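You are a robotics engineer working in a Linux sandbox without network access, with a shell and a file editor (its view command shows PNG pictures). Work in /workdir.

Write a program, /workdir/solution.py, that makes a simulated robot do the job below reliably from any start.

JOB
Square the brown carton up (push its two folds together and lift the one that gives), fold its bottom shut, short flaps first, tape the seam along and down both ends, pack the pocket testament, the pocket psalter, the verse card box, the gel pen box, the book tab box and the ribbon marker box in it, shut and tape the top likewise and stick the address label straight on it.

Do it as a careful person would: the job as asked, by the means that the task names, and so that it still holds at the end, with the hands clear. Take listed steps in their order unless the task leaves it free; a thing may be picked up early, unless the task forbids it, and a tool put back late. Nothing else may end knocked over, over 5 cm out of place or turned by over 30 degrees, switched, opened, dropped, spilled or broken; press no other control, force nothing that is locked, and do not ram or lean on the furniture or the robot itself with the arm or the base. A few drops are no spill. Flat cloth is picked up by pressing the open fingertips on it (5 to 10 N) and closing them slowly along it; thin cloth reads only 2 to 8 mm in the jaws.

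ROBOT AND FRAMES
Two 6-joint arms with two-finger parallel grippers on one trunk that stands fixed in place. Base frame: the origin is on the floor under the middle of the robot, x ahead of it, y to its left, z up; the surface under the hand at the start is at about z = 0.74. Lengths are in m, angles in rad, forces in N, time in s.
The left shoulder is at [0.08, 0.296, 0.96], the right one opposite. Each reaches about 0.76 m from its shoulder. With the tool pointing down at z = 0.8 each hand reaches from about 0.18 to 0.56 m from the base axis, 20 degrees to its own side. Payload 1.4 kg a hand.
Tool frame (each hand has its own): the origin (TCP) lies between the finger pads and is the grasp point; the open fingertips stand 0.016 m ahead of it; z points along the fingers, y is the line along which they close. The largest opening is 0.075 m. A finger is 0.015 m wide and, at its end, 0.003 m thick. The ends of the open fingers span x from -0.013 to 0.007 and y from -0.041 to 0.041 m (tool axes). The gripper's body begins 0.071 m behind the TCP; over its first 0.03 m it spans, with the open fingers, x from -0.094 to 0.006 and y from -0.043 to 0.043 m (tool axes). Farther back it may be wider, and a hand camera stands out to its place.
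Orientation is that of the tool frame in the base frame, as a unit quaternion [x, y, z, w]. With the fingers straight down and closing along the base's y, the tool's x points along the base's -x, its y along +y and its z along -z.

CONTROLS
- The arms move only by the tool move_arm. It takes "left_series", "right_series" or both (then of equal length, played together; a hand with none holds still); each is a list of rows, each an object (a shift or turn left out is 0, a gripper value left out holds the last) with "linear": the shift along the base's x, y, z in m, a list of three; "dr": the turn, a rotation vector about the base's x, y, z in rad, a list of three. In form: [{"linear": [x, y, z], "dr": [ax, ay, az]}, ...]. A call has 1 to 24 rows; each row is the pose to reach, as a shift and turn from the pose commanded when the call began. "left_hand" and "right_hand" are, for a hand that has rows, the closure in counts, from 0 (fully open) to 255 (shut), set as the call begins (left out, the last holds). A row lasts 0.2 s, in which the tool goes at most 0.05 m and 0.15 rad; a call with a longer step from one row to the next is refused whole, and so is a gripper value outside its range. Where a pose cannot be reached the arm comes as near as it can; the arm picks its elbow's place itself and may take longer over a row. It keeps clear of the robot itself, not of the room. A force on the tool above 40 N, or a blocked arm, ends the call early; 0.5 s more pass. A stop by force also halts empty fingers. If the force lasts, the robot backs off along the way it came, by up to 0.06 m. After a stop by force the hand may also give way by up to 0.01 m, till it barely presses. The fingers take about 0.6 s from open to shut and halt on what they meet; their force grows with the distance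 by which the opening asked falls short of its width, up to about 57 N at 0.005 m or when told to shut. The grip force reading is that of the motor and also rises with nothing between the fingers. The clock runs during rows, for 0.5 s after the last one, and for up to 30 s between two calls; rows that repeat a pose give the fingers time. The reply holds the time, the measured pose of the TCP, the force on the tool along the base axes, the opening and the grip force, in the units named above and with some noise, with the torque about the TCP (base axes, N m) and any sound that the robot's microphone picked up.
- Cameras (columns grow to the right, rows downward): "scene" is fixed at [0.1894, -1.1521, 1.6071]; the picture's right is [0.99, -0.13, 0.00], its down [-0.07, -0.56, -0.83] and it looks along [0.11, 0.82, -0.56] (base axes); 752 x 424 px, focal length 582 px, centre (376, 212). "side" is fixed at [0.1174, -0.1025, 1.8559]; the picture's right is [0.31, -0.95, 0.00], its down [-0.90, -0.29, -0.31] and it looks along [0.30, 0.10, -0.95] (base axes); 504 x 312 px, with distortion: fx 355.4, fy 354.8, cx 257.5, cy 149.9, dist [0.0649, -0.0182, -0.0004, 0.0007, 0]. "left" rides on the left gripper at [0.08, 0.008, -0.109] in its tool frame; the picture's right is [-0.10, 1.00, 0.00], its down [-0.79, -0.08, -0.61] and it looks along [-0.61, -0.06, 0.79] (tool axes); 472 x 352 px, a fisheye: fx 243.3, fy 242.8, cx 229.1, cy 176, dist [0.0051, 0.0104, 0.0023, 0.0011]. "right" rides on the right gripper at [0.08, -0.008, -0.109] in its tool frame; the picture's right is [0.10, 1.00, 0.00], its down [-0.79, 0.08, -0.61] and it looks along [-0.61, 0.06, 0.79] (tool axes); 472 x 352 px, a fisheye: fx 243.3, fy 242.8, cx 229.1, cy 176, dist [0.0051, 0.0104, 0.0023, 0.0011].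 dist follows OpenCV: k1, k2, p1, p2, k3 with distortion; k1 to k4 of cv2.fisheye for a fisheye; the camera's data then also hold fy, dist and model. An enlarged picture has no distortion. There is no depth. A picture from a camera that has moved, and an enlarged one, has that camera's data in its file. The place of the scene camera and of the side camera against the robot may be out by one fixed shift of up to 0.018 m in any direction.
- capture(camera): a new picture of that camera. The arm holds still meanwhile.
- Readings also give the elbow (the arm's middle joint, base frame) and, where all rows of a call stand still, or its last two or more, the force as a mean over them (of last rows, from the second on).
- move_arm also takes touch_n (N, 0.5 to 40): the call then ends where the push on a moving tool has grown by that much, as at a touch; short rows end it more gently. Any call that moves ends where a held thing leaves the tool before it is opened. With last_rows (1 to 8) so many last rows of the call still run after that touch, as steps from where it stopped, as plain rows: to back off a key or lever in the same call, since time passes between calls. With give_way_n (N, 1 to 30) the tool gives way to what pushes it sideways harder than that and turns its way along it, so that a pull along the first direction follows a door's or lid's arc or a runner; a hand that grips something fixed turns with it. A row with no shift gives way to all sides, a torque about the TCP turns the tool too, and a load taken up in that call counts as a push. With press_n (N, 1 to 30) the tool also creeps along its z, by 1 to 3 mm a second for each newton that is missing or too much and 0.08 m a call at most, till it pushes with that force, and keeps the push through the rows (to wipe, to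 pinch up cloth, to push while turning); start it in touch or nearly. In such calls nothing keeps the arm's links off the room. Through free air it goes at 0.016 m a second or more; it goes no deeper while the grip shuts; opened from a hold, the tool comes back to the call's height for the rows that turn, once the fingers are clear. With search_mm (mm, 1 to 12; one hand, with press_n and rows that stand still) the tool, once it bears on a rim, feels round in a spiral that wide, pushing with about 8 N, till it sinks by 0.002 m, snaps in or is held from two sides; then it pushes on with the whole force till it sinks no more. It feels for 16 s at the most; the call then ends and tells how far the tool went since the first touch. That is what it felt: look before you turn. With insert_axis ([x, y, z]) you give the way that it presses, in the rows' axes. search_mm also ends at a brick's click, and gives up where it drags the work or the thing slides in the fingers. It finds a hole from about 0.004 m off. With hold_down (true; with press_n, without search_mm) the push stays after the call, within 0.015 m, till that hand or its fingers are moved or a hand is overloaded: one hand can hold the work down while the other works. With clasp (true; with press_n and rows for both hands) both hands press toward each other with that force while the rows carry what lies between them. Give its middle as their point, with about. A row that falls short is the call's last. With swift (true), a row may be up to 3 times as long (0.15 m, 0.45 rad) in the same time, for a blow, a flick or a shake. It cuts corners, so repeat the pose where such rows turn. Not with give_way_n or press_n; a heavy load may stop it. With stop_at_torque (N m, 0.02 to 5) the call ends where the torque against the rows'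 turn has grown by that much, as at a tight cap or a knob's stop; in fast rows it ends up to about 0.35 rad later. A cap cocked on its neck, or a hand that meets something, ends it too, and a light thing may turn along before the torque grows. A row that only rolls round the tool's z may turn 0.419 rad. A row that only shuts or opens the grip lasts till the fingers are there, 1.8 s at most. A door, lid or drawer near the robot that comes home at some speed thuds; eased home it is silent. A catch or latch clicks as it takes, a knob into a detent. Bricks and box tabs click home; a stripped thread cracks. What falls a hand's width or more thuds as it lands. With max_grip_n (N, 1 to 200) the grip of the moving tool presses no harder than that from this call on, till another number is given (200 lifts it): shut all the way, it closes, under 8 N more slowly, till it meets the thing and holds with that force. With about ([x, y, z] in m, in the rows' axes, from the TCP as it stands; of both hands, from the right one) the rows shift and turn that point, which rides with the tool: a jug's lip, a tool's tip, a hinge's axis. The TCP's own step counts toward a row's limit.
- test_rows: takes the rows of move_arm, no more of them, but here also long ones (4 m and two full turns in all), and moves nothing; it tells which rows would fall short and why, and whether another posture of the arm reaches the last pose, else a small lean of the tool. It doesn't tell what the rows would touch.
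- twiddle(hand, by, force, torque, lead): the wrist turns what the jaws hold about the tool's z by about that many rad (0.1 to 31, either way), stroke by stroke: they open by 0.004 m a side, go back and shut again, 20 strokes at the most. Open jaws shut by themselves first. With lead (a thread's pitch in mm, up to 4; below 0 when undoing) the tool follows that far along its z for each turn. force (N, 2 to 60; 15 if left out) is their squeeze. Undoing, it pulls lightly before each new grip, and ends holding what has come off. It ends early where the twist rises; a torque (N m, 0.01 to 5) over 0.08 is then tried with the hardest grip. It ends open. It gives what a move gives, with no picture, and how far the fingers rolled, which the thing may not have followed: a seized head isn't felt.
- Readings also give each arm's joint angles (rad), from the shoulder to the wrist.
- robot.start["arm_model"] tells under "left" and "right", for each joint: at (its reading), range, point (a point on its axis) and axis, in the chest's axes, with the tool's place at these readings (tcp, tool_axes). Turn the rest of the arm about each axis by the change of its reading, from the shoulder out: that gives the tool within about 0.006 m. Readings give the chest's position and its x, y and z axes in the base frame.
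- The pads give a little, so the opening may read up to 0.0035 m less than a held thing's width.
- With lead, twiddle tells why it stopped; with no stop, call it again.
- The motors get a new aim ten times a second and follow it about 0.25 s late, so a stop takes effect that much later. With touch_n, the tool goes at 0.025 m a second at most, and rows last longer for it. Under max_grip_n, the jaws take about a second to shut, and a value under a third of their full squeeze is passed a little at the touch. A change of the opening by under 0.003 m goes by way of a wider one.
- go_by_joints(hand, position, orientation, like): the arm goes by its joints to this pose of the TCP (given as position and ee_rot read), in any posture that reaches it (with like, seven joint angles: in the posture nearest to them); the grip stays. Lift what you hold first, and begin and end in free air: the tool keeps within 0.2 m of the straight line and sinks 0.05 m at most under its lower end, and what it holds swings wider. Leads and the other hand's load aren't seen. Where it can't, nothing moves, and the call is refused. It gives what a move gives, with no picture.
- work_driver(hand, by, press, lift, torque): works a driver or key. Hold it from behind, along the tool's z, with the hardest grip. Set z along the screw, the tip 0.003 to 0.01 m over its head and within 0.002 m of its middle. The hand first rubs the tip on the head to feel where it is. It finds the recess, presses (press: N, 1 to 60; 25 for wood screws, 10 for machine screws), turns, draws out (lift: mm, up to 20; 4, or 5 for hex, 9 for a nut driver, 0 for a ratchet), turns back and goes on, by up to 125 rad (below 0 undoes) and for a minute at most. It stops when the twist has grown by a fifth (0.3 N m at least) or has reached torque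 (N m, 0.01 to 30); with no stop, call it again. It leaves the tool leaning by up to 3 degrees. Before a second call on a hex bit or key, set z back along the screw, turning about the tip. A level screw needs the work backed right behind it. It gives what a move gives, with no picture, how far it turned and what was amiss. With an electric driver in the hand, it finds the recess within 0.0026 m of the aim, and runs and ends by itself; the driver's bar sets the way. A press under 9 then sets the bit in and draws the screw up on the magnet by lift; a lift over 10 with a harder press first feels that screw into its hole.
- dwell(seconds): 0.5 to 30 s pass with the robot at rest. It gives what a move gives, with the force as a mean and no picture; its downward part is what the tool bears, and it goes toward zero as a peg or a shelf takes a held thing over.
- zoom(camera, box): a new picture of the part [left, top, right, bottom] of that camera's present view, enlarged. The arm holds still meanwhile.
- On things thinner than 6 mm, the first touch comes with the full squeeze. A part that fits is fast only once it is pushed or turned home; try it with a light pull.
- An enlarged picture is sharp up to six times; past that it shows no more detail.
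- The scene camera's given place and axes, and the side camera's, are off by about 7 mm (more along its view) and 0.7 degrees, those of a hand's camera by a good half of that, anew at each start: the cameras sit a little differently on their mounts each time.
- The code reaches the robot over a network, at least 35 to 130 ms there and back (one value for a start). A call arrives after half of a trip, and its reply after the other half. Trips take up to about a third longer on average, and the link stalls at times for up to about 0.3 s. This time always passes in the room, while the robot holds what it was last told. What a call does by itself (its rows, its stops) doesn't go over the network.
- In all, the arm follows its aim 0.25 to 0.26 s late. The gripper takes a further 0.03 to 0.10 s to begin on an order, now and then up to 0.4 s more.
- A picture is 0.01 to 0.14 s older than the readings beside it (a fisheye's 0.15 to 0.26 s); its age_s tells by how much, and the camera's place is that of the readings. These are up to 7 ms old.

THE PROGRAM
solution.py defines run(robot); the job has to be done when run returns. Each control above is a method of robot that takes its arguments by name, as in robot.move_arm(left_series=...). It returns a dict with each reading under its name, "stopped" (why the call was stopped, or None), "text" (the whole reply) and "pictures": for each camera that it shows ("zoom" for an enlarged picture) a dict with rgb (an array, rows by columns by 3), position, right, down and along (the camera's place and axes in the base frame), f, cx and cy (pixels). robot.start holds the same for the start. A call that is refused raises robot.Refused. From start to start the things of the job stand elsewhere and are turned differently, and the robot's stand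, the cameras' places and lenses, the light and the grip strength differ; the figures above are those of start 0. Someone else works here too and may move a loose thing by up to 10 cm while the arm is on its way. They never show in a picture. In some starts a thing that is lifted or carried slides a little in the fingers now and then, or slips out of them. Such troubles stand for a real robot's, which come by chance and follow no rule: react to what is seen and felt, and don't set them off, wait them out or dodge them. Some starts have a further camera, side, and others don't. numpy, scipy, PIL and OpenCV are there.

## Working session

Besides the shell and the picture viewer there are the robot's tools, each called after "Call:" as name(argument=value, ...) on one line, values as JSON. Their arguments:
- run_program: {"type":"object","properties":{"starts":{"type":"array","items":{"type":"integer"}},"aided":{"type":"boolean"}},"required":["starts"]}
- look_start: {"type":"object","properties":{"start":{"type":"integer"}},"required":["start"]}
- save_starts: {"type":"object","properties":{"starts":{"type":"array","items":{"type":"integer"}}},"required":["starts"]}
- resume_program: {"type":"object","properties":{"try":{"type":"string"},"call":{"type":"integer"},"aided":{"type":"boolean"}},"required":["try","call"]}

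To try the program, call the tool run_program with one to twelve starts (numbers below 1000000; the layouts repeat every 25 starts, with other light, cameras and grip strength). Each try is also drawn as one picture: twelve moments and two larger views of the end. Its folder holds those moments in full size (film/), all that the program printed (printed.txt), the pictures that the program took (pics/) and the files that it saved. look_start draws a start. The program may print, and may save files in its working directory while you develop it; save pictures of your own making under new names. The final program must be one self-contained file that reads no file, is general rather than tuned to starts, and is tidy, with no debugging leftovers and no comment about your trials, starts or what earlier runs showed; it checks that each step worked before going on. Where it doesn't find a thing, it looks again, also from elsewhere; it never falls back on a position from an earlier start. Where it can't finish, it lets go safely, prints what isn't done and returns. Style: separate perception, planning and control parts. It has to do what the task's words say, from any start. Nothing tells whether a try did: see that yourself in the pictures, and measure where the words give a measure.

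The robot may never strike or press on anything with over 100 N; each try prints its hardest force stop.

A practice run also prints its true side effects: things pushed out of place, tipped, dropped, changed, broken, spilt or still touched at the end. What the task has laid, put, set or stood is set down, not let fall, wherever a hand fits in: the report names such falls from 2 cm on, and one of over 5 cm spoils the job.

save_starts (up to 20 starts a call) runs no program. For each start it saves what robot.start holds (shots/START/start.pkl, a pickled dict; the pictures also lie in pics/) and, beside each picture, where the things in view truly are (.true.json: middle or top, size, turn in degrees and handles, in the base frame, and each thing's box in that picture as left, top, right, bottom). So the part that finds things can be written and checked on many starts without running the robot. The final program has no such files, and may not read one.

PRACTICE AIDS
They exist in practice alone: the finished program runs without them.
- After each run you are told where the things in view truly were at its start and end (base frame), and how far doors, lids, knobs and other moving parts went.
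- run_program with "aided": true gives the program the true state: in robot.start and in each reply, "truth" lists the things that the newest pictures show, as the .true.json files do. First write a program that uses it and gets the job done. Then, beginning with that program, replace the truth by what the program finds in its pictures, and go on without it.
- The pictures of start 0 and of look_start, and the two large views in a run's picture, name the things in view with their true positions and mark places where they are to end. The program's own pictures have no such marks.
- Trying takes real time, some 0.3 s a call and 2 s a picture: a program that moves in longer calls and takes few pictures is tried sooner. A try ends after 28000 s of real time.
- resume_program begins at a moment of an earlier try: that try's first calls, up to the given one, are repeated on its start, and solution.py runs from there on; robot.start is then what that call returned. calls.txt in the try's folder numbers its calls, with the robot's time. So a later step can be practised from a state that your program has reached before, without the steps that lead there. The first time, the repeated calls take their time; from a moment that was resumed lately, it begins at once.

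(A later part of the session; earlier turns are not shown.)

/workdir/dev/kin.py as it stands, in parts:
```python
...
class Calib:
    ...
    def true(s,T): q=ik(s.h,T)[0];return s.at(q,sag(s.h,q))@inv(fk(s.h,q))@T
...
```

```bash
cd /workdir; cat dev/kin.py dev/ctl.py
```

```text
import numpy as np
from scipy.spatial.transform import Rotation
SIDE={'left':1.0,'right':-1.0}
LO=np.array([-2.583,-1.536,0.035-np.pi/2,-1.536,-1.536,-2.059]);HI=np.array([3.019,2.059,3.054-np.pi/2,1.536,1.536,2.059])
def rx(a): c,s=np.cos(a),np.sin(a); return np.array([[1,0,0],[0,c,-s],[0,s,c]])
def ry(a): c,s=np.cos(a),np.sin(a); return np.array([[c,0,s],[0,1,0],[-s,0,c]])
def rz(a): c,s=np.cos(a),np.sin(a); return np.array([[c,-s,0],[s,c,0],[0,0,1]])
def rot(v): return Rotation.from_rotvec(v).as_matrix()
def rotvec(R): return Rotation.from_matrix(R).as_rotvec()
def unit(v): v=np.asarray(v,float); return v/np.linalg.norm(v)
def pose(p=(0,0,0),R=None):
    T=np.eye(4);T[:3,3]=p
    if R is not None:T[:3,:3]=R
    return T
def inv(T): return pose(-T[:3,:3].T@T[:3,3],T[:3,:3].T)
def app(T,X): return np.asarray(X,float)@T[:3,:3].T+T[:3,3]
def frame(z,x):
    z=unit(z);x=np.asarray(x,float);x=unit(x-z*(x@z));return np.c_[x,np.cross(z,x),z]
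TOOL=np.array([[0,0,1.],[0,1,0],[-1,0,0]])
TIP=np.array([0.1663,0,-0.044])
def canon(hand,j):
    s=-SIDE[hand]
    return np.array([s*j[0],j[1],j[3]-np.pi/2,j[4],s*(j[5]-np.pi/2),s*j[6]])
def chain(hand,q):
    T=[pose([0.06,0.3*SIDE[hand],0.96],rz(q[0]))]
    for p,R in [((0.02,0,0),ry(q[1])),((0,0,0.264),ry(q[2])),((0.245,0,0.06),ry(q[3])),((0.074,0,0),rz(-q[4])),((0,0,0),rx(q[5])),(TIP,TOOL)]:
        T.append(T[-1]@pose(p,R))
    return T
def fk(hand,q): return chain(hand,q)[-1]
def wrap(a): return (a+np.pi)%(2*np.pi)-np.pi
def ik(hand,T):
    """joint angles and the smallest margin to a limit (rad; negative when out of reach)"""
    R=T[:3,:3]@TOOL.T
    w=T[:3,3]-R@TIP-[0.06,0.3*SIDE[hand],0.96]
    q1=np.arctan2(w[1],w[0]);M=rz(-q1)@R;a=M[:,0]
    q5=-np.arcsin(np.clip(a[1],-1,1));ph=np.arctan2(-a[2],a[0])
    N=rz(q5)@ry(-ph)@M;q6=np.arctan2(N[2,1],N[1,1])
    r=np.hypot(w[0],w[1])-0.02-0.074*np.cos(ph);z=w[2]+0.074*np.sin(ph)
    l1,l2=0.264,np.hypot(0.245,0.06);d=np.hypot(r,z)
    e=np.arccos(np.clip((d*d-l1*l1-l2*l2)/(2*l1*l2),-1,1))
    q2=np.arctan2(r,z)-np.arctan2(l2*np.sin(e),l1+l2*np.cos(e))
    q3=e-np.arctan2(0.245,0.06)
    q=np.array([q1,q2,q3,wrap(ph-q2-q3),q5,q6])
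    return q,min((q-LO).min(),(HI-q).min(),(l1+l2-d)*10)
DOWN=frame([0,0,-1],[-1,0,0])
MASS=[(1,[0,0,.13],1.4),(2,[.12,0,.05],1.0),(3,[.05,0,.02],.45),(4,[.03,0,0],.4),(5,[.08,0,0],.6)]
def axes(T): return np.array([T[0][:3,2],T[1][:3,1],T[2][:3,1],T[3][:3,1],-T[4][:3,2],T[5][:3,0]])
def grav(h,q):
    T=chain(h,q);A=axes(T);O=np.array([t[:3,3] for t in T[:6]]);t=np.zeros(6)
    for i,c,m in MASS:
        r=app(T[i],c)-O[:i+1];t[:i+1]+=9.81*m*(A[:i+1,1]*r[:,0]-A[:i+1,0]*r[:,1])
    return t
FLEX=np.radians([0,.1,.1,.5,.7,0]);BACK=np.radians([0,.25,.1,.1,.1,0])
def sag(h,q): g=grav(h,q);return FLEX*g+BACK*np.tanh(g/0.05)
class Calib:
    def __init__(s,h,x=None):
        s.h=h;s.x=x=np.zeros(18) if x is None else x
        o=np.array([0.06,0.3*SIDE[h],0.96])
        s.off=x[:6];s.base=pose(o+x[6:9],rot(x[9:12]))@pose(-o);s.mount=pose(x[12:15],rot(x[15:18]))
    def at(s,q,sg): return s.base@fk(s.h,q+s.off+sg)
    def true(s,T): q=ik(s.h,T)[0];return s.at(q,sag(s.h,q))@inv(fk(s.h,q))@T
    def read(s,T):
        U=inv(s.base)@T;q=ik(s.h,U)[0];return fk(s.h,q-s.off-sag(s.h,q-s.off))@inv(fk(s.h,q))@U
PRIOR=np.r_[np.radians([1,1,1,3,3,3]),[.012]*3,np.radians([.6,.6,.01]),[.004]*3,np.radians([.4]*3)]
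import numpy as np,cv2,pickle,glob,copy
from kin import *
np.set_printoptions(precision=4,suppress=True,linewidth=200)
HANDS=('left','right')
def interp(A,B,s): return pose(A[:3,3]+(B[:3,3]-A[:3,3])*s,rot(rotvec(B[:3,:3]@A[:3,:3].T)*s)@A[:3,:3])
def project(p,X):
    c=(np.atleast_2d(X)-p['position'])@np.c_[p['right'],p['down'],p['along']]
    if p.get('model')=='fisheye':
        r=np.hypot(c[:,0],c[:,1]);th=np.arctan2(r,c[:,2]);k=p['dist']
        d=th*(1+k[0]*th**2+k[1]*th**4+k[2]*th**6+k[3]*th**8)
        return np.c_[p['cx']+p['f']*d*c[:,0]/r,p['cy']+p['fy']*d*c[:,1]/r]
    return np.c_[p['cx']+p['f']*c[:,0]/c[:,2],p['cy']+p['f']*c[:,1]/c[:,2]]
class Bot:
    def __init__(s,robot,start,run=None,call=None):
        s.cal={h:Calib(h,x) for h,x in pickle.load(open(f'/workdir/dev/cal{start}.pkl','rb')).items()}
        s.log=[];s.robot=robot;s.r=robot.start;s.n=0
        s.cams=dict(robot.start['pictures'])
        if 'left_position' not in s.r: s.r=robot.dwell(seconds=0.5);s.n+=1
        s.cmd={h:s.T(h) for h in HANDS};s.truth={t['name']:t for t in robot.start.get('truth',[])};s.k=0;s.hist={};s.mem={};s.seen=dict(s.truth)
        if run:
            s.hist=pickle.load(open(glob.glob(f'/workdir/runs/{run:03d}_start{start}*/hist.pkl')[0],'rb'))
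            s.hist={k:v for k,v in s.hist.items() if k<=call};s.n+=call
            s.cmd,t,s.mem=copy.deepcopy(s.hist[max(s.hist)]);t.update(s.truth);s.truth=t
    def note(s):
        s.hist[s.n]=copy.deepcopy((s.cmd,s.truth,s.mem));pickle.dump(s.hist,open('hist.pkl','wb'))
    def T(s,h): return s.cal[h].true(s.Tr(h))
    def Tr(s,h): return pose(s.r[h+'_position'],Rotation.from_quat(s.r[h+'_ee_rot']).as_matrix())
    def q(s,h): return canon(h,s.r[h+'_joint angles'])
    def F(s,h): return np.array(s.r[h+'_ft_force'])
    def move(s,left=None,right=None,v=0.04,w=0.13,lg=None,rg=None,hold=0,say=True,**kw):
        P={h:([p] if isinstance(p,np.ndarray) else list(p)) for h,p in (('left',left),('right',right)) if p is not None}
        for h,g in (('left',lg),('right',rg)):
            if g is not None:
                kw[h+'_hand']=int(g)
                if h not in P:P[h]=[s.cmd[h]]*max([1]+[len(p) for p in P.values()])
        rd={};rows={h:[] for h in P};cur={h:s.cmd[h] for h in P}
        for i in range(len(next(iter(P.values())))):
            n=max(int(np.ceil(max(np.linalg.norm(P[h][i][:3,3]-cur[h][:3,3])/v,np.linalg.norm(rotvec(P[h][i][:3,:3]@cur[h][:3,:3].T))/w,1e-6))) for h in P)
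            for h in P:
                rows[h]+=[interp(cur[h],P[h][i],(k+1)/n) for k in range(n)];cur[h]=P[h][i]
        for h in P:
            rows[h]+=[cur[h]]*hold
            rd[h]=[s.cal[h].read(T) for T in rows[h]]
            m=[ik(h,T) for T in rd[h]];k=int(np.argmin([a[1] for a in m]))
            if m[k][1]<0.005: print('  !! margin',h,k,len(m),np.degrees(m[k][0]).round(),round(m[k][1],3))
            for i,(q,mg) in enumerate(m):
                if mg<0.005: rd[h][i]=fk(h,np.clip(q,LO+.005,HI-.005));rows[h][i]=s.cal[h].true(rd[h][i])
        prev={h:s.cal[h].read(s.cmd[h]) for h in P};r2={h:[] for h in P};t2={h:[] for h in P}
        for i in range(len(next(iter(rows.values())))):
            n=max(int(np.ceil(max(np.linalg.norm(rd[h][i][:3,3]-prev[h][:3,3])/.048,np.linalg.norm(rotvec(rd[h][i][:3,:3]@prev[h][:3,:3].T))/.145,1e-6))) for h in P)
            for h in P:
                mid=[interp(prev[h],rd[h][i],(k+1)/n) for k in range(n-1)];r2[h]+=mid+[rd[h][i]];t2[h]+=[s.cal[h].true(T) for T in mid]+[rows[h][i]];prev[h]=rd[h][i]
        rd,rows=r2,t2
        N=len(next(iter(rows.values())))
        for a in range(0,N,24):
            c0={h:s.cal[h].read(s.cmd[h]) for h in P}
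            arg={h+'_series':[{'linear':(T[:3,3]-c0[h][:3,3]).tolist(),'dr':rotvec(T[:3,:3]@c0[h][:3,:3].T).tolist()} for T in rd[h][a:a+24]] for h in P}
            s.r=s.robot.move_arm(**arg,**kw);s.n+=1
            for h in P:s.cmd[h]=rows[h][a:a+24][-1]
            if s.r['stopped']:break
        if not s.r['stopped']:
            for h in P: s.log.append((h,ik(h,s.cal[h].read(s.cmd[h]))[0],ik(h,s.Tr(h))[0],s.F(h),np.array(s.r[h+'_ft_torque'])))
            pickle.dump(s.log,open('log.pkl','wb'))
        if say:
            for h in P: print(f"#{s.n} t={s.r['time']} {h[0]} p={s.T(h)[:3,3]} e={np.round((s.T(h)[:3,3]-s.cmd[h][:3,3])*1000,1)} er={np.round(np.degrees(rotvec(s.T(h)[:3,:3]@s.cmd[h][:3,:3].T)),1)} F={s.F(h)} w={s.r[h+'_gripper_width']}")
        extra=[l for l in s.r['text'].split('\n') if not l.startswith(('left_','right_','time','chest','stops so','left joints','right joints'))]
        if extra: print('   TEXT',extra)
        if s.r['stopped']:
            for h in P:s.cmd[h]=s.T(h)
        if s.r.get('truth'): s.seen={t['name']:t for t in s.r['truth']};s.truth.update(s.seen)
        s.note()
        return s.r['stopped']
    def keep(s,r,key,name):
        s.n+=1;s.seen={t['name']:t for t in r.get('truth',[])};s.truth.update(s.seen)
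        p=r['pictures'][key]
        if name:
            s.k+=1;cv2.imwrite(f'v{s.k:02d}_{name}.png',p['rgb'][:,:,::-1])
        s.note()
        return p
    def cap(s,cam,name=None):
        p=s.keep(s.robot.capture(camera=cam),cam,name);s.cams[cam]=p;return p
    def zoom(s,cam,X,rad,name=None):
        X=np.asarray(X,float)
        if cam not in s.cams or cam in HANDS: s.cap(cam)
        p=s.cams[cam];u=project(p,X)[0];r=rad*p['f']/np.linalg.norm(X-p['position']);h,w=p['rgb'].shape[:2]
        box=[int(max(0,u[0]-r)),int(max(0,u[1]-r)),int(min(w,u[0]+r)),int(min(h,u[1]+r))]
        return s.keep(s.robot.zoom(camera=cam,box=box),'zoom',name)
    def state(s):
        o=[]
        for n,t in sorted(s.seen.items()):
            if 'now' in t:o.append(''.join(a[0] for a in n.split()[2:])+f"={t['now']:.0f}")
            elif n in('brown carton','red tape gun'):o.append(f"{n.split()[-1]} {t['centre']} yaw {t['yaw']} tilt {t['tilt']}")
        print('   T:',' '.join(o))
    def jmove(s,left=None,right=None,**kw):
        G={h:T for h,T in(('left',left),('right',right)) if T is not None}
        Q={h:(ik(h,s.cal[h].read(s.cmd[h]))[0],ik(h,s.cal[h].read(T))[0]) for h,T in G.items()}
        n=int(max(np.abs(b-a).max() for a,b in Q.values())/0.08)+1
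        return s.move(**{h:[s.cal[h].true(fk(h,a+(b-a)*(k+1)/n)) for k in range(n)] for h,(a,b) in Q.items()},**kw)
    def dwell(s,t): s.r=s.robot.dwell(seconds=t);s.n+=1
d=np.radians
def up(T,z,x=0,y=0): return pose([x,y,z])@T

KJ=np.array([280,280,280,13.5,13.5,12.])
def push(h,T,F,at=(-0.003,0,0.014)):
    q=ik(h,T)[0];Ts=chain(h,q);A=axes(Ts);p=app(T,at)
    tau=np.array([A[j]@np.cross(p-Ts[j][:3,3],F) for j in range(6)])
    return fk(h,q+tau/KJ)
```

```bash
cd /workdir; cat dev/steps.py; cat dev/vis.py; cat solution.py
```

```text
from ctl import *
RL=rx(d(-35))@DOWN
def flatframe(b):
    c=b.truth['brown carton'];return pose([*c['centre'][:2],0.74],rz(np.radians(c['yaw']+90)))
def tipl(C,y,z): return C@pose([0,y,z],RL)@pose([0,.002,-0.015])
def tipr(C,y,z,t=0,pit=0,deep=0): return C@pose([0,y,z],rx(d(t))@ry(d(-pit))@DOWN)@pose([0,-.003-deep*.18,-0.015+deep])
def square(b):
    C=b.mem['C']=flatframe(b)
    b.move(left=tipl(C,.125,.04),right=tipr(C,-.275,.05),lg=255,rg=255,say=False)
    b.move(left=tipl(C,.114,.012),right=tipr(C,-.272,.004),v=0.02,say=False)
    b.move(left=tipl(C,.114,-.001),v=0.004,hold=1,say=False)
    b.move(right=tipr(C,-.253,.004),v=0.005,hold=1,say=False)
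    def hold(z,F):
        u=unit([0,.37,-z-.005]);Fw=C[:3,:3]@u*F
        return dict(left=push('left',tipl(C,.114,0),-Fw),right=push('right',tipr(C,-.256,.004+z,-5),Fw))
    b.move(**hold(0,6),v=0.008,say=False)
    for F in (14,20,24,28,32):
        b.move(**hold(0.025,F),v=0.01,w=0.05,say=False)
        if b.seen['brown carton left wall']['now']>4:break
    print('crack',F)
def arc2(C,a,F,dz=0,down=0):
    tl=np.interp(a,[15,90,135],[-5,-15,-5]);pit=np.interp(a,[15,90],[0,12]);deep=np.interp(a,[15,90],[.004,.002]);a=d(a)
    Cc=np.array([0,-0.107-0.15*np.cos(a),0.003+0.15*np.sin(a)]);Fw=C[:3,:3]@unit(np.array([0,0.114,0.003])-Cc)*F
    return push('left',tipl(C,.114,dz),-Fw*[1,1,0]),push('right',tipr(C,Cc[1]-.002,Cc[2]+dz,tl,pit,deep),Fw-[0,0,down])
def square2(b):
    C=b.mem['C'];C1=pose([C[0,3],min(C[1,3]-0.04,0),0.74])
    P=[arc2(interp(C,C1,np.interp(a,[55,85],[0,1])),a,np.interp(a,[15,30,50],[18,12,5]),np.interp(a,[45,55,85,95],[0,.01,.01,0])) for a in np.arange(15,96,2.5)]
    b.move(left=[p[0] for p in P],right=[p[1] for p in P],v=0.012,hold=2);b.state()
    b.mem['C']=C1;b.note()
def fork(C,a,t,lift=0,back=0,w=0.05,pit=10):
    # upper fingertip over the top wall, lower one against the right wall
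    a=d(a);Cc=np.array([0,-0.110-0.15*np.cos(a),0.005+0.15*np.sin(a)])
    R=rx(d(t))@ry(d(-pit))@DOWN
    return C@pose(Cc+[0,0.045-back,lift],R)@pose([-.004,-w/2,-.015])
def square3(b):
    C=b.mem['C'];C1=pose([C[0,3],min(C[1,3]-0.04,0),0.74])
    P=[arc2(C,a,np.interp(a,[15,30,50],[18,12,5])) for a in np.arange(15,76,5)]+[arc2(C,a,1) for a in np.arange(70,29,-10)]
    b.move(left=[p[0] for p in P],right=[p[1] for p in P],v=0.016,say=False);b.state()
    b.move(right=[up(b.cmd['right'],0,y=-0.015),up(b.cmd['right'],0.04,y=-0.015)],say=False);b.state()
    a0=b.seen['brown carton left wall']['now']
    b.move(right=fork(C,a0,25,.04,.01),rg=85,say=False)
    b.move(right=fork(C,a0,25,.005,.01),v=.02,say=False);b.state()
    def both(C,a,dz):
        Fw=C[:3,:3]@[0,np.interp(a,[30,50,90],[2,6,4]),0]
        return push('left',tipl(C,.114,dz),-Fw),push('right',fork(C,a,25,.005+dz,np.interp(a,[60,90],[-.008,0])),Fw)
    P=[both(interp(C,C1,np.interp(a,[60,90],[0,1])),a,np.interp(a,[50,60,90,100],[0,.008,.008,0])) for a in np.arange(a0,101,2.5)]
    b.move(left=[p[0] for p in P],right=[p[1] for p in P],v=0.012,hold=1);b.state()
    C=b.mem['C']=C1
    def over(a,Fz,Fy=0): return push('right',fork(C,a,np.interp(a,[100,135],[25,10])),np.array([0,Fy,-Fz]))
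    b.move(right=over(101,13,2.5),v=.005,hold=1);b.state()
    b.move(left=[up(b.cmd['left'],0.015,y=0.015),up(b.cmd['left'],0.1,y=0.05),up(b.cmd['left'],0.14,y=0.16)],say=False);b.state()
    b.move(right=[over(a,np.interp(a,[100,135],[13,10]),np.interp(a,[100,120],[2.5,0])) for a in np.arange(103,137,3)],v=0.012,hold=1);b.state()
    b.move(right=[over(a,np.interp(a,[90,135],[1,5])) for a in np.arange(135,89,-5)],v=0.015);b.state()
    b.move(right=up(b.cmd['right'],0.04,y=-0.02),v=0.015,say=False);b.state()
def clasp(h,B,c,ph,g,flip,gap=0.113):
    s=SIDE[h];e=np.array([np.cos(ph),0,-np.sin(ph)]);n=np.array([0,-s,0.])
    z=n*np.cos(g)+e*np.sin(g);x=flip*(e*np.cos(g)-n*np.sin(g))
    return B@pose(np.array(c)-n*gap,frame(z,x))@pose([0.006 if flip>0 else -0.006,0,-0.015])
def tip(p,R): return pose(p,R)@pose([0,0,-.015])
def shortflap(h,B,a,r=0.05,x=-0.035,t=None,F=0):
    # B: frame at the middle of the hinge plane; a: fold angle (deg)
    s=SIDE[h];t=np.interp(a,[0,90,150],[45,25,8]) if t is None else t;a=d(a)
    u=np.array([0,-s*np.sin(a),np.cos(a)]);n=np.array([0,s*np.cos(a),np.sin(a)])
    return push(h,B@tip(np.array([x,s*0.111,-0.003])+r*u+0.003*n,rx(d(-s*t))@ry(d(-12))@DOWN),-F*B[:3,:3]@n)
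def longflap(h,B,a,r=0.062,F=0):
    # left hand takes the near flap, right hand the far one
    s=SIDE[h];y=s*np.interp(a,[30,90],[0.005,0.05]);pit=25 if h=='left' else 5;a=d(a)
    u=np.array([s*np.sin(a),0,np.cos(a)]);n=np.array([-s*np.cos(a),0,np.sin(a)])
    T=B@tip(np.array([-s*0.0765,y,0])+r*u+(0.002+0.006*np.cos(a))*n,rx(d(-s*50))@ry(d(-pit))@DOWN)
    return push(h,T,-F*B[:3,:3]@n)
GX=-0.245
def grip(be): be=d(be);return pose([GX,0.0335,0],frame([np.sin(be),0,-np.cos(be)],[-np.cos(be),0,-np.sin(be)]))
def gunframe(b):
    t=b.truth['red tape gun'];return pose(t['centre'],rz(d(t['yaw'])))@pose([0.1415,-0.0505,0])
def raised(G,e): P=pose([.012,0,-.029]);return G@P@pose(R=ry(d(e)))@inv(P)
def gun(B,y,z,tilt,x=0): return B@pose([x,y,z],rz(d(90))@np.c_[[0,0,-1],[1,0,0],[0,-1,0]]@rz(d(tilt)))
def takegun(b):
    G=b.mem['G']=gunframe(b)
    b.jmove(right=up(G@grip(20),0.1),rg=80,say=False)
    b.move(right=G@grip(20),v=.02,hold=1)
    b.move(rg=255,max_grip_n=12,hold=5)
    b.move(right=[raised(G,e)@grip(20+e*120/68) for e in np.arange(4,69,4)],v=.015,w=.08,hold=2);b.state()
    b.move(rg=255,max_grip_n=200,hold=3)
def bar(B,x,y,z,F=0,yaw=-10,pit=23):
    return push('left',B@pose([x,y,z],rz(d(yaw))@ry(d(pit))@frame([1,0,0],[0,-1,0]))@pose([0,-.0405,-.015]),np.array([0,0,-F]),at=(0,.04,.015))
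def held(B,y,z,tilt,F=(0,0,0),x=0):
    g=HOLD['g'];T=gun(B,y,z,tilt,x)@g
    return push('right',push('right',T,np.array([0,0,4.5]),at=app(inv(g),[-.125,.05,0])),B[:3,:3]@F,at=app(inv(g),[0,0,0]))
def roller(b,B):
    G=inv(B)@b.T('right')@inv(HOLD['g']);print('   roller',G[:3,3],'tilt',np.degrees(np.arctan2(G[1,0],-G[2,0])).round(1),'axis',G[:3,2])
HOLD={'g':grip(140)}
def fitgrip(b):
    from scipy.optimize import least_squares
    t=b.truth['red tape gun'];T=b.T('right')
    def g(x): return pose([x[1],x[3],x[2]])@grip(x[0])
    def res(x):
        G=T@inv(g(x))
        return np.r_[(app(G,[-.1415,.0505,0])-t['centre'])/.001,(np.degrees(np.arccos(abs(G[2,2])))-t['tilt'])/.4,wrap(np.arctan2(G[1,0],G[0,0])-d(t['yaw']))*np.hypot(*G[:2,0])/d(.3),np.array(x[1:])/[.01,.01,.001]]
    r=least_squares(res,[b.mem.get('be',133),0,0,0],x_scale=[1,.001,.001,.001]);print('   grip',r.x,r.fun.round(1));HOLD['g']=b.mem['g']=g(r.x);b.mem['be']=r.x[0]
def loaded(G,g,F=4.5): return push('right',G@g,np.array([0,0,F]),at=app(inv(g),[-.125,.05,0]))
def putgun(b):
    G=b.mem['G'];g=HOLD['g'];be=b.mem['be'];S=g@inv(grip(be))
    b.jmove(right=loaded(up(raised(G,68),.05),g),say=False)
    b.move(right=loaded(up(raised(G,68),-.003),g),v=.008,hold=2);b.state()
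    b.move(rg=255,max_grip_n=12,hold=5,say=False)
    b.move(right=[loaded(raised(G,e),S@grip(20+e*(be-20)/68),2.2) for e in np.arange(64,-1,-4)],v=.015,w=.08,hold=2);b.state()
    b.move(rg=80,max_grip_n=200,hold=2,say=False);b.move(right=up(b.cmd['right'],.12),say=False);b.state()
def pinch(L,x,z,pit): return L@pose([x,0,z],ry(d(pit))@frame([1,0,0],[0,1,0]))@pose([0,0,-.015])
import numpy as np,cv2
from kin import *
from scipy.optimize import least_squares
class View:
    def __init__(s,p,T=None):
        s.rgb=p['rgb'];s.img=p['rgb'].astype(np.float32);s.f=np.array([p['f'],p.get('fy',p['f'])]);s.c=np.array([p['cx'],p['cy']])-0.5
        s.model=p.get('model');s.k=p.get('dist')
        U,_,V=np.linalg.svd(np.c_[p['right'],p['down'],p['along']])
        s.T0=pose(p['position'],U@V);s.T=s.T0 if T is None else T
    def proj(s,X,T=None):
        T=s.T if T is None else T
        c=(np.atleast_2d(X)-T[:3,3])@T[:3,:3]
        if s.model=='fisheye':
            r=np.hypot(c[:,0],c[:,1])+1e-12;th=np.arctan2(r,c[:,2]);k=s.k;t2=th*th
            return s.c+s.f*c[:,:2]*(th*(1+t2*(k[0]+t2*(k[1]+t2*(k[2]+t2*k[3]))))/r)[:,None]
        n=c[:,:2]/np.maximum(c[:,2:],1e-3)
        if s.model=='radial':
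            r2=(n*n).sum(1,keepdims=True);n=n*(1+s.k[0]*r2+s.k[1]*r2*r2)
        return s.c+s.f*n
    def rays(s,u):
        n=(np.atleast_2d(u)-s.c)/s.f
        if s.model=='fisheye':
            d=np.linalg.norm(n,axis=1)+1e-12;th=d.copy();k=s.k
            for _ in range(6): t2=th*th;th=d/(1+t2*(k[0]+t2*(k[1]+t2*(k[2]+t2*k[3]))))
            v=np.c_[n*(np.sin(th)/d)[:,None],np.cos(th)]
        else: v=np.c_[n,np.ones(len(n))];v/=np.linalg.norm(v,axis=1,keepdims=True)
        return v@s.T[:3,:3].T
    def on_plane(s,u,z):
        r=s.rays(u);return s.T[:3,3]+r*((z-s.T[2,3])/r[:,2])[:,None]
    def sample(s,u):
        u=u.astype(np.float32);return cv2.remap(s.img,u[...,0],u[...,1],cv2.INTER_LINEAR)
TH=0.003;L=0.22;W=0.15;FL=0.075
def panels(sq,fl=None):
    """boxes (pose, half sizes) in the carton frame: x bottom->top, y right->left, z front->back, origin mid of front wall's inner face"""
    fl=fl or {};out={}
    c,s=np.cos(sq),np.sin(sq)
    A=np.array([0,L/2,0]);B=-A;d=np.array([0,-W*c,W*s])
    for n,p,q in(('f',B,A),('l',A,A+d),('b',A+d,B+d),('r',B+d,B)):
        y=unit(q-p);Tw=pose((p+q)/2,np.c_[[1,0,0],y,np.cross([1,0,0],y)])   # z inward
        hw=np.linalg.norm(q-p)/2;hh=0.0505 if n in'fb' else 0.047
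        out[n]=(Tw@pose([0,0,-TH/2]),np.array([hh,hw,TH/2]))
        for e,sg in(('b',-1),('t',1)):
            out[n+e]=(Tw@pose([sg*hh,0,-TH/2],ry(-sg*fl.get(n+e,0)))@pose([sg*FL/2,0,0]),np.array([FL/2,hw-0.003,TH/2]))
    return out
def hits(boxes,o,X):
    """entry and exit parameter of rays o->X for each box"""
    t0=[];
    for T,h in boxes:
        a=(o-T[:3,3])@T[:3,:3];d=(X-o)@T[:3,:3];d=np.where(np.abs(d)<1e-12,1e-12,d)
        t1=(-h-a)/d;t2=(h-a)/d;lo=np.minimum(t1,t2).max(1);hi=np.maximum(t1,t2).min(1)
        t0.append(np.where((lo<hi)&(hi>0),lo,np.inf))
    return np.array(t0)
def outline(boxes,o,step=0.006,gap=0.004):
    P=[];N=[];I=[];D=[]
    for i,(T,h) in enumerate(boxes):
        a=(o-T[:3,3])@T[:3,:3]
        for k in range(3):
            if h[k]<0.005:continue
            u,v=(k+1)%3,(k+2)%3
            for su in(-1,1):
                for sv in(-1,1):
                    if (su*a[u]>h[u])==(sv*a[v]>h[v]):continue
                    n=max(2,int(2*h[k]/step));p=np.zeros((n,3));p[:,u]=su*h[u];p[:,v]=sv*h[v];p[:,k]=(np.arange(n)+.5)/n*2*h[k]-h[k]
                    e=np.eye(3)[k];m=unit(np.cross(e,p[0]-a));m*=np.sign(m[u]*su+m[v]*sv)
                    P.append(p);N.append(np.tile(T[:3,:3]@m,(n,1)));D.append(np.tile(T[:3,k],(n,1)));I+=[i]*n
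    P=np.vstack(P);N=np.vstack(N);D=np.vstack(D);I=np.array(I)
    X=place(boxes,I,P)
    ok=np.isinf(hits(boxes,o,X+N*0.0003)).all(0)&np.isinf(hits(boxes,o,X+N*gap)).all(0)&np.isinf(hits(boxes,o,X+N*gap/2)).all(0)
    return I[ok],P[ok],X[ok],N[ok],D[ok]
def place(boxes,I,P):
    Ts=np.array([b[0] for b in boxes])[I];return np.einsum('nij,nj->ni',Ts[:,:3,:3],P)+Ts[:,:3,3]
def chroma(c):
    l=np.log(c+6.0);return np.stack([l[...,0]-l[...,1],l[...,1]-l[...,2]],-1)
def find_edges(v,X,N,D,like,reach):
    u=v.proj(X);t=v.proj(X+D*1e-3)-u;n=np.c_[t[:,1],-t[:,0]];n/=np.linalg.norm(n,axis=1,keepdims=True)+1e-12
    n*=np.sign(((v.proj(X+N*1e-3)-u)*n).sum(1))[:,None]
    s=np.arange(-reach-4,reach+4.1,0.5);U=u[:,None]+s[None,:,None]*n[:,None];c=v.sample(U);p=like(c)
    cs=np.cumsum(p,1);k=6
    sc=((cs[:,k:-k]-cs[:,:-2*k])-(cs[:,2*k:]-cs[:,k:-k]))/k;sc=sc[:,2:-2]
    j=(sc-0.15*np.abs(s[k+2:-k-2])/reach).argmax(1);r=np.arange(len(u));q=sc[r,j];j=j+k+2
    w=c[r[:,None],j[:,None]+np.arange(-7,8)];f=w[...,0]-w[...,2]
    g=np.maximum(f[:,:-1]-f[:,1:],0)**2;off=s[j]+(g*(np.arange(-7,7)+.5)*.5).sum(1)/(g.sum(1)+1e-6)
    e=u+n*off[:,None];h,wd=v.img.shape[:2]
    ok=(q>0.5)&(w[:,-1].mean(1)>0.35*w[:,0].mean(1))&(e[:,0]>5)&(e[:,1]>5)&(e[:,0]<wd-6)&(e[:,1]<h-6)
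    return ok,e,n
import sys; sys.path.insert(0,'/workdir/dev')
from steps import *
def run(robot):
    b=Bot(robot,10,37,140);B=b.mem['B'];HOLD['g']=b.mem['g']
    b.cap('scene');fitgrip(b);putgun(b)
    t=b.truth['address label'];L=b.mem['L']=pose(t['centre'],rz(d(t['yaw']+90)))
    def look(n):
        b.zoom('scene',app(b.T('right'),[0,0,.03]),0.08,n);print(b.truth['address label'])
    b.jmove(right=pinch(L,-.075,.03,30),rg=150,say=False)
    b.move(right=[pinch(L,-.075,0,30),pinch(L,-.03,0,30)],v=.01,hold=2);look('in')
    b.move(rg=255,hold=3);look('shut')
    b.move(right=pinch(L,-.03,.02,30),v=.005,hold=2);look('a')
    b.move(right=pinch(L,-.02,.045,30),v=.005,hold=2);look('b')
    b.move(right=pinch(L,-.03,.08,30),v=.005,hold=2);look('c')
    b.move(right=pinch(L,-.05,.12,30),v=.005,hold=2);look('d')
```

View /workdir/start0/pics/000_scene.png

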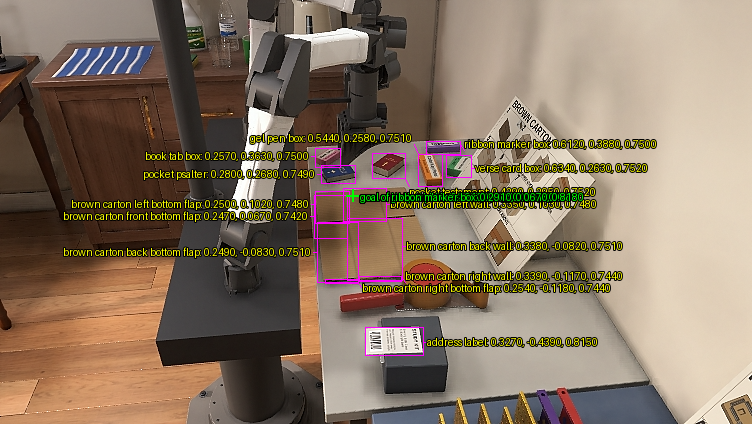

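```bash
cd /workdir; ls runs/038_start10 runs/038_start10/film; cat runs/037_start10/solution.py; cat runs/033_start10/solution.py; cat runs/029_start10/solution.py; cat runs/025_start10/solution.py; cat tools/v tools/dry
```

```text
runs/038_start10:
calls.txt
film
film.png
hist.pkl
log.pkl
pics
printed.txt
solution.py
v01_in.png
v02_shut.png
v03_a.png
v04_b.png
v05_c.png
v06_d.png

runs/038_start10/film:
00_244s.png
01_258s.png
02_258s.png
03_274s.png
04_289s.png
05_289s.png
06_293s.png
07_293s.png
08_309s.png
09_326s.png
10_326s.png
11_329s.png
import sys; sys.path.insert(0,'/workdir/dev')
from steps import *
def run(robot):
    b=Bot(robot,10,36,117);B=b.mem['B'];HOLD['g']=b.mem['g']
    def look(n,y=-.07):
        b.zoom('scene',app(B,[0,y,-0.0]),0.1,n)
    b.cap('scene')
    def go(y,z,t,F=(0,0,0),x=0):
        b.move(right=held(B,y,z,t,F,x),v=.008,w=.06,hold=2,say=False);print(y,z,t,F,b.F('right'),end='');roller(b,B)
        return 'snap' in b.r['text']
    go(-.2,.05,35);go(0,.04,40)
    for F in (0,2,4,6):go(0,.012,40,(0,0,-F))
    go(0,.025,40);go(-.06,.025,45);go(-.06,.012,45,(0,0,-6));go(-.06,.03,45);go(-.14,.03,60);go(-.135,-.008,70)
    go(-.125,-.008,70,(0,5,0));go(-.125,-.055,70,(0,5,0))
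    for t in (50,40,30,20,12):
        if go(-.125,-.055,t,(0,5,0)):break
    b.zoom('side',app(B,[0,-.11,0]),0.12,'up')
    go(-.15,-.05,20);go(-.15,0,20,x=.08);look('b')
import sys; sys.path.insert(0,'/workdir/dev')
from steps import *
def run(robot):
    b=Bot(robot,10,31,64)
    B=b.mem['B']=pose([0.391,-0.049,0.918],rz(d(-11)))
    def look(n,y=-.06):
        b.zoom('scene',app(B,[0,y,0]),0.13,n);b.state();roller(b,B)
    b.cap('side');b.cap('scene')
    b.move(left=[up(b.cmd['left'],.06,x=-.01),up(b.cmd['left'],.15,x=-.04)],say=False)
    b.move(left=bar(B,.035,.07,.075),lg=0,say=False)
    b.move(left=[bar(B,.035,.07,.045),bar(B,.032,.07,.02,5),bar(B,.03,.07,0,10)],v=.008,hold=2)
    c=b.truth['brown carton'];B=b.mem['B']=pose([*c['centre'][:2],.918],rz(d(c['yaw']+90)))@pose([.0765,0,0])
    b.move(right=held(B,-.03,.04,35),hold=2)
    b.move(right=held(B,-.03,.012,35,[0,0,-10]),v=.005,w=.04,hold=4);look('on')
    b.move(right=held(B,-.07,.012,45,[0,-2,-10]),v=.005,w=.04,hold=4);look('mid')
    b.move(right=held(B,-.11,.012,55,[0,-2,-10]),v=.005,w=.04,hold=4);look('edge');b.zoom('side',app(B,[0,-.05,0]),0.12,'up')
import sys; sys.path.insert(0,'/workdir/dev')
from steps import *
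def run(robot):
    b=Bot(robot,10,25,31)
    B=b.mem['B']=pose([0.386,-0.049,0.916])
    def look(n):
        b.zoom('scene',app(B,[0,0,0]),0.25,n);b.state()
    b.move(left=up(b.cmd['left'],0.02,y=0.03),right=up(b.cmd['right'],0.02,y=-0.03),lg=255,rg=255,say=False)
    b.jmove(**{h:up(shortflap(h,B,0),0,y=SIDE[h]*.03) for h in HANDS},say=False)
    b.cap('scene')
    b.move(**{h:[shortflap(h,B,a,F=min(a/8,3.5)) for a in range(-5,146,10)] for h in HANDS},v=0.012);b.dwell(3);b.state()
    b.move(**{h:[shortflap(h,B,a) for a in (130,110,90,60,30)]+[up(shortflap(h,B,30),0.05)] for h in HANDS},say=False);b.state()
    b.move(**{h:[up(longflap(h,B,-12),0.035),longflap(h,B,-12)] for h in HANDS},hold=2,say=False)
    a0=0
    for a1 in (30,60,90):
        b.move(**{h:[longflap(h,B,a,F=min(a/10,4)) for a in range(a0,a1+1,15)] for h in HANDS},v=0.008,hold=3);b.state();a0=a1
        look('f')
        if b.seen['brown carton back bottom flap']['now']<a1-20:return
    b.dwell(5)
    b.move(**{h:[longflap(h,B,a) for a in range(90,-1,-15)] for h in HANDS},v=0.015,say=False);look('rel')
import sys; sys.path.insert(0,'/workdir/dev')
from steps import *
def run(robot):
    b=Bot(robot,10)
    square(b);square3(b)
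    C=flatframe(b)
    def look(n):
        b.zoom('scene',app(C,[0,0,0.13]),0.28,n);b.state()
    look('sq')
    if b.truth['brown carton back wall']['now']>100:return
    B=C@pose([0,0,0.078]);c=[0,0,0.03]
    par={'left':(25,35,-1),'right':(25,35,-1)}
    def hands(B,gap=0.113,F=0):
        return {h:push(h,clasp(h,B,c,d(par[h][0]),d(par[h][1]),par[h][2],gap),-SIDE[h]*F*B[:3,1]) for h in HANDS}
    b.move(right=up(b.cmd['right'],0,y=-0.12),say=False)
    b.jmove(**hands(up(B,0.05),0.16),lg=60,rg=60,say=False)
    b.move(**hands(B,0.125));look('pre')
    b.move(**hands(B,F=6),v=0.006,hold=2);b.state()
    P=[hands(up(B,z)@pose(R=ry(d(t))),F=6) for t,z in ((0,.03),(15,.06),(30,.075),(45,.085),(60,.085),(75,.08),(90,.06))]
    b.move(**{h:[p[h] for p in P] for h in HANDS},v=0.015,w=0.08,hold=1);look('turned')
    B2=up(B,0.047)@pose(R=ry(d(90)))
    b.move(**hands(B2,F=6),v=0.004,hold=1);b.state()
    b.move(**hands(B2,0.14),v=0.01,hold=1,say=False);look('free')
#!/bin/bash
# v cols width [glob] [run] : montage of the pictures saved by a run
d=${4:+$(ls -d /workdir/runs/${4}_*)}; d=${d:-$(ls -d /workdir/runs/* | sort -V | tail -1)}
python3 /workdir/tools/mont.py a $1 $2 $(eval ls $d/${3:-v*}.png)
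#!/usr/bin/env python3
# dry run of solution.py against a perfect robot: prints only reach warnings
import sys,os,re,glob,pickle,builtins,numpy as np
sys.path.insert(0,'/workdir/dev');os.makedirs('/tmp/dry',exist_ok=True);os.chdir('/tmp/dry')
import ctl;from ctl import *
src=open('/workdir/solution.py').read();st,run,call=map(int,re.search(r'Bot\(robot,(\d+),(\d+),(\d+)',src).groups())
H=pickle.load(open(glob.glob(f'/workdir/runs/{run:03d}_start{st}*/hist.pkl')[0],'rb'));cmd,truth,_=H[max(k for k in H if k<=call)]
cal={h:Calib(h,x) for h,x in pickle.load(open(f'/workdir/dev/cal{st}.pkl','rb')).items()}
S=pickle.load(open(f'/workdir/shots/{st}/start.pkl','rb'))
class R:
    T={h:cal[h].read(cmd[h]) for h in HANDS}
    def rep(s,**k):
        r={'time':0,'stopped':None,'text':'time','truth':list(truth.values()),'pictures':dict(S['pictures'],zoom=S['pictures']['scene'])}
        for h in HANDS:r.update({h+'_position':s.T[h][:3,3],h+'_ee_rot':Rotation.from_matrix(s.T[h][:3,:3]).as_quat(),h+'_ft_force':[0,0,0],h+'_ft_torque':[0,0,0],h+'_gripper_width':0.02})
        return r
    dwell=capture=zoom=rep
    def move_arm(s,**k):
        for h in HANDS:
            if h+'_series' in k:r=k[h+'_series'][-1];s.T[h]=pose(s.T[h][:3,3]+r['linear'],rot(r['dr'])@s.T[h][:3,:3])
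        if len(sys.argv)>1:P(*[(h[0],np.degrees(ik(h,s.T[h])[0]).round()) for h in HANDS if h+'_series' in k])
        return s.rep()
r=R();r.start=r.rep();P=print
builtins.print=lambda *a,**k:P(*a,'line',[f.f_lineno for f in frames() if f.f_code.co_filename=='sol']) if a and '!!' in str(a[0]) else None
def frames():
    f=sys._getframe()
    while f:yield f;f=f.f_back
g={};exec(compile(src,'sol','exec'),g);g['run'](r);P('dry ok')
```

View /workdir/runs/038_start10/film/11_329s.png

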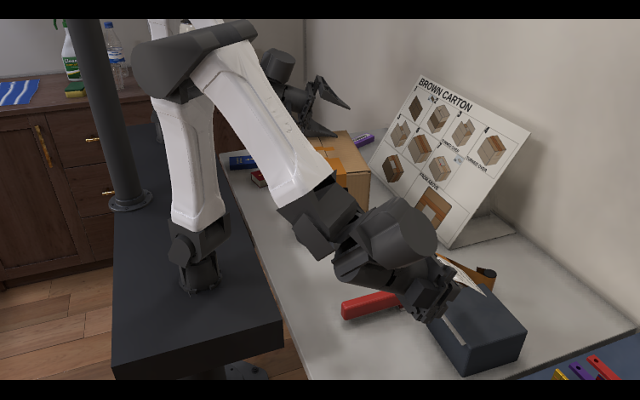

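```bash
cd /workdir; cat runs/038_start10/printed.txt | tail -30; python3 -c "
import json
for t in json.load(open('start0/pics/000_scene.true.json')) if False else []: print(t)
"; ls start0/pics shots/10 pics | head -30
```

```text
   grip [131.6624   0.      -0.0068   0.0008] [ 0.1  0.7  0.3  1.  -0.7  0.  -0.7  0.8]
#143 t=298.4 r p=[ 0.503  -0.3673  0.9851] e=[-13.    1.  -21.1] er=[ 0.8  5.3 -0.8] F=[ 0.3  0.7 -1. ] w=0.022
   T: carton [0.311, -0.017, 0.866] yaw -100.0 tilt 90 bbf=90 bw=92 fbf=90 lbf=90 lw=88 rbf=90 gun [0.552, -0.351, 0.894] yaw -3.0 tilt 68
#146 t=308.6 r p=[ 0.336  -0.3679  0.7669] e=[ 5.9 -0.   2.4] er=[-0.4 -1.4 -0.4] F=[-5.2 -1.3 15.5] w=0.0223
   T: carton [0.311, -0.017, 0.866] yaw -100.0 tilt 90 bbf=90 bw=92 fbf=90 lbf=90 lw=88 rbf=90 gun [0.443, -0.353, 0.773] yaw 1.0 tilt 6
   T: carton [0.311, -0.017, 0.866] yaw -100.0 tilt 90 bbf=90 bw=92 fbf=90 lbf=90 lw=88 rbf=90 gun [0.442, -0.356, 0.769] yaw 0.0 tilt 0
#150 t=317.5 r p=[ 0.4031 -0.4885  0.822 ] e=[ 0.1  3.  -0.5] er=[ 0.1 -0.2  0.4] F=[-2.3  1.9  3.4] w=0.0312
{'name': 'address label', 'centre': [0.446, -0.493, 0.815], 'size': [0.062, 0.1, 0.0], 'yaw': -92.0, 'tilt': 0, 'foot_top_z': [0.814, 0.816]}
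#152 t=319.1 r p=[ 0.4047 -0.4891  0.8259] e=[1.7 2.4 3.4] er=[ 0.8 -1.   0.1] F=[-3.4  0.1  3.6] w=0.0002
{'name': 'address label', 'centre': [0.448, -0.493, 0.823], 'size': [0.062, 0.1, 0.0], 'yaw': -92.0, 'tilt': 0, 'foot_top_z': [0.815, 0.832]}
#154 t=321.2 r p=[ 0.4043 -0.4891  0.8418] e=[ 1.3  2.4 -0.7] er=[ 0.3 -0.4 -0. ] F=[ 0.  -2.  -3.6] w=0.0002
{'name': 'address label', 'centre': [0.446, -0.493, 0.831], 'size': [0.062, 0.1, 0.0], 'yaw': -92.0, 'tilt': 18, 'foot_top_z': [0.815, 0.847]}
#156 t=323.5 r p=[ 0.4139 -0.4913  0.8653] e=[ 0.9  0.5 -2.2] er=[-0.  -0.3  0.2] F=[-0.2 -0.4 -2.8] w=0.0002
{'name': 'address label', 'centre': [0.451, -0.495, 0.843], 'size': [0.062, 0.1, 0.0], 'yaw': -92.0, 'tilt': 35, 'foot_top_z': [0.815, 0.872]}
#158 t=326.1 r p=[ 0.4043 -0.4909  0.8995] e=[ 1.3  0.6 -3. ] er=[ 0.2 -0.1 -0.5] F=[ 1.2  0.2 -3.5] w=0.0002
{'name': 'address label', 'centre': [0.44, -0.493, 0.876], 'size': [0.062, 0.1, 0.0], 'yaw': -92.0, 'tilt': 39, 'foot_top_z': [0.845, 0.906]}
#160 t=329.0 r p=[ 0.384  -0.4903  0.9411] e=[ 0.9  0.5 -1.4] er=[ 0.1  0.  -0.5] F=[ 1.6  0.6 -2.9] w=0.0002
{'name': 'address label', 'centre': [0.42, -0.492, 0.917], 'size': [0.062, 0.1, 0.0], 'yaw': -92.0, 'tilt': 39, 'foot_top_z': [0.887, 0.948]}
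pics:

shots/10:
pics
start.pkl

start0/pics:
000_left.json
000_left.png
000_right.json
000_right.png
000_scene.json
000_scene.png
000_side.json
000_side.png
```

```bash
cd /workdir; ls shots/10/pics view; python3 - <<'E'
import json
j=json.load(open('shots/10/pics/'+[f for f in __import__('os').listdir('shots/10/pics') if 'scene.true' in f][0]))
for t in (j if isinstance(j,list) else j.items()): print(t)
E
```

```text
shots/10/pics:
000_left.json
000_left.png
000_left.true.json
000_right.json
000_right.png
000_right.true.json
000_scene.json
000_scene.png
000_scene.true.json
000_side.json
000_side.png
000_side.true.json

view:
a.png
b.png
('time_s', 0.0)
('things', [{'name': 'brown carton', 'centre': [0.387, -0.009, 0.742], 'size': [0.22, 0.101, 0.004], 'yaw': -100.0, 'tilt': 0, 'foot_top_z': [0.74, 0.743]}, {'name': 'pocket testament', 'centre': [0.304, 0.186, 0.752], 'size': [0.056, 0.088, 0.024], 'yaw': -78.0, 'tilt': 0, 'foot_top_z': [0.74, 0.764], 'box': [294, 171, 338, 199]}, {'name': 'brown carton inside', 'top': [0.343, -0.001, 0.818], 'size': [0.208, 0.138], 'yaw': -100.0}, {'name': 'pocket psalter', 'centre': [0.255, 0.299, 0.749], 'size': [0.054, 0.084, 0.018], 'yaw': 80.0, 'tilt': 0, 'foot_top_z': [0.74, 0.758], 'box': [269, 160, 304, 178]}, {'name': 'verse card box', 'centre': [0.423, 0.167, 0.752], 'size': [0.052, 0.088, 0.024], 'yaw': -91.0, 'tilt': 0, 'foot_top_z': [0.74, 0.764], 'box': [345, 168, 386, 192]}, {'name': 'gel pen box', 'centre': [0.547, 0.259, 0.751], 'size': [0.044, 0.145, 0.022], 'yaw': -179.0, 'tilt': 0, 'foot_top_z': [0.74, 0.762], 'box': [380, 141, 417, 174]}, {'name': 'book tab box', 'centre': [0.431, 0.303, 0.75], 'size': [0.04, 0.07, 0.02], 'yaw': -149.0, 'tilt': 0, 'foot_top_z': [0.74, 0.76], 'box': [343, 150, 366, 166]}, {'name':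 'ribbon marker box', 'centre': [0.648, 0.311, 0.75], 'size': [0.036, 0.1, 0.02], 'yaw': -68.0, 'tilt': 0, 'foot_top_z': [0.74, 0.76], 'box': [406, 134, 440, 154]}, {'name': 'address label', 'centre': [0.446, -0.493, 0.815], 'size': [0.062, 0.1, 0.0], 'yaw': -92.0, 'tilt': 0, 'foot_top_z': [0.814, 0.816], 'box': [496, 327, 582, 377]}, {'name': 'brown carton back bottom flap', 'centre': [0.274, -0.142, 0.751], 'handles': [[0.239, -0.172, 0.751]], 'moves': 'turns', 'axis': [-0.17, -0.99, 0.0], 'pivot': [0.312, -0.148, 0.751], 'now': 0.0, 'shut_open': [90.0, 0.0], 'box': [321, 233, 377, 308]}, {'name': 'brown carton front bottom flap', 'centre': [0.3, 0.006, 0.742], 'handles': [[0.276, 0.046, 0.742]], 'moves': 'turns', 'axis': [0.17, 0.99, 0.0], 'pivot': [0.337, 0.0, 0.742], 'now': 0.0, 'shut_open': [90.0, 0.0], 'box': [315, 203, 357, 258]}, {'name': 'brown carton left bottom flap', 'centre': [0.309, 0.04, 0.748], 'handles': [[0.276, 0.021, 0.749]], 'moves': 'turns', 'axis': [-0.17, -0.99, 0.03], 'pivot': [0.347, 0.034, 0.748], 'now': 0.0, 'shut_open': [90.0, 0.0], 'box': [316, 199, 359, 236]}, {'name': 'brown carton right bottom flap', 'centre': [0.272, -0.177, 0.744], 'handles': [[0.247, -0.148, 0.744]], 'moves': 'turns', 'axis': [0.17, 0.99, -0.03], 'pivot': [0.31, -0.183, 0.744], 'now': -0.0, 'shut_open': [90.0, 0.0], 'box': [336, 303, 377, 310]}, {'name': 'brown carton back wall', 'centre': [0.362, -0.157, 0.751], 'moves': 'turns', 'axis': [-0.99, 0.17, 0.0], 'pivot': [0.344, -0.265, 0.749], 'now': 178.0, 'shut_open': [90.0, 0.0], 'box': [357, 227, 434, 304]}, {'name': 'brown carton left wall', 'centre': [0.393, 0.026, 0.748], 'moves': 'turns', 'axis': [-0.99, 0.17, 0.0], 'pivot': [0.381, -0.048, 0.749], 'now': 2.0, 'shut_open': [90.0, 0.0], 'box': [348, 194, 402, 232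]}, {'name': 'brown carton right wall', 'centre': [0.356, -0.192, 0.744], 'moves': 'turns', 'axis': [-0.99, 0.17, 0.0], 'pivot': [0.369, -0.117, 0.743], 'now': 2.0, 'shut_open': [90.0, 0.0], 'box': [379, 297, 432, 305]}])
```

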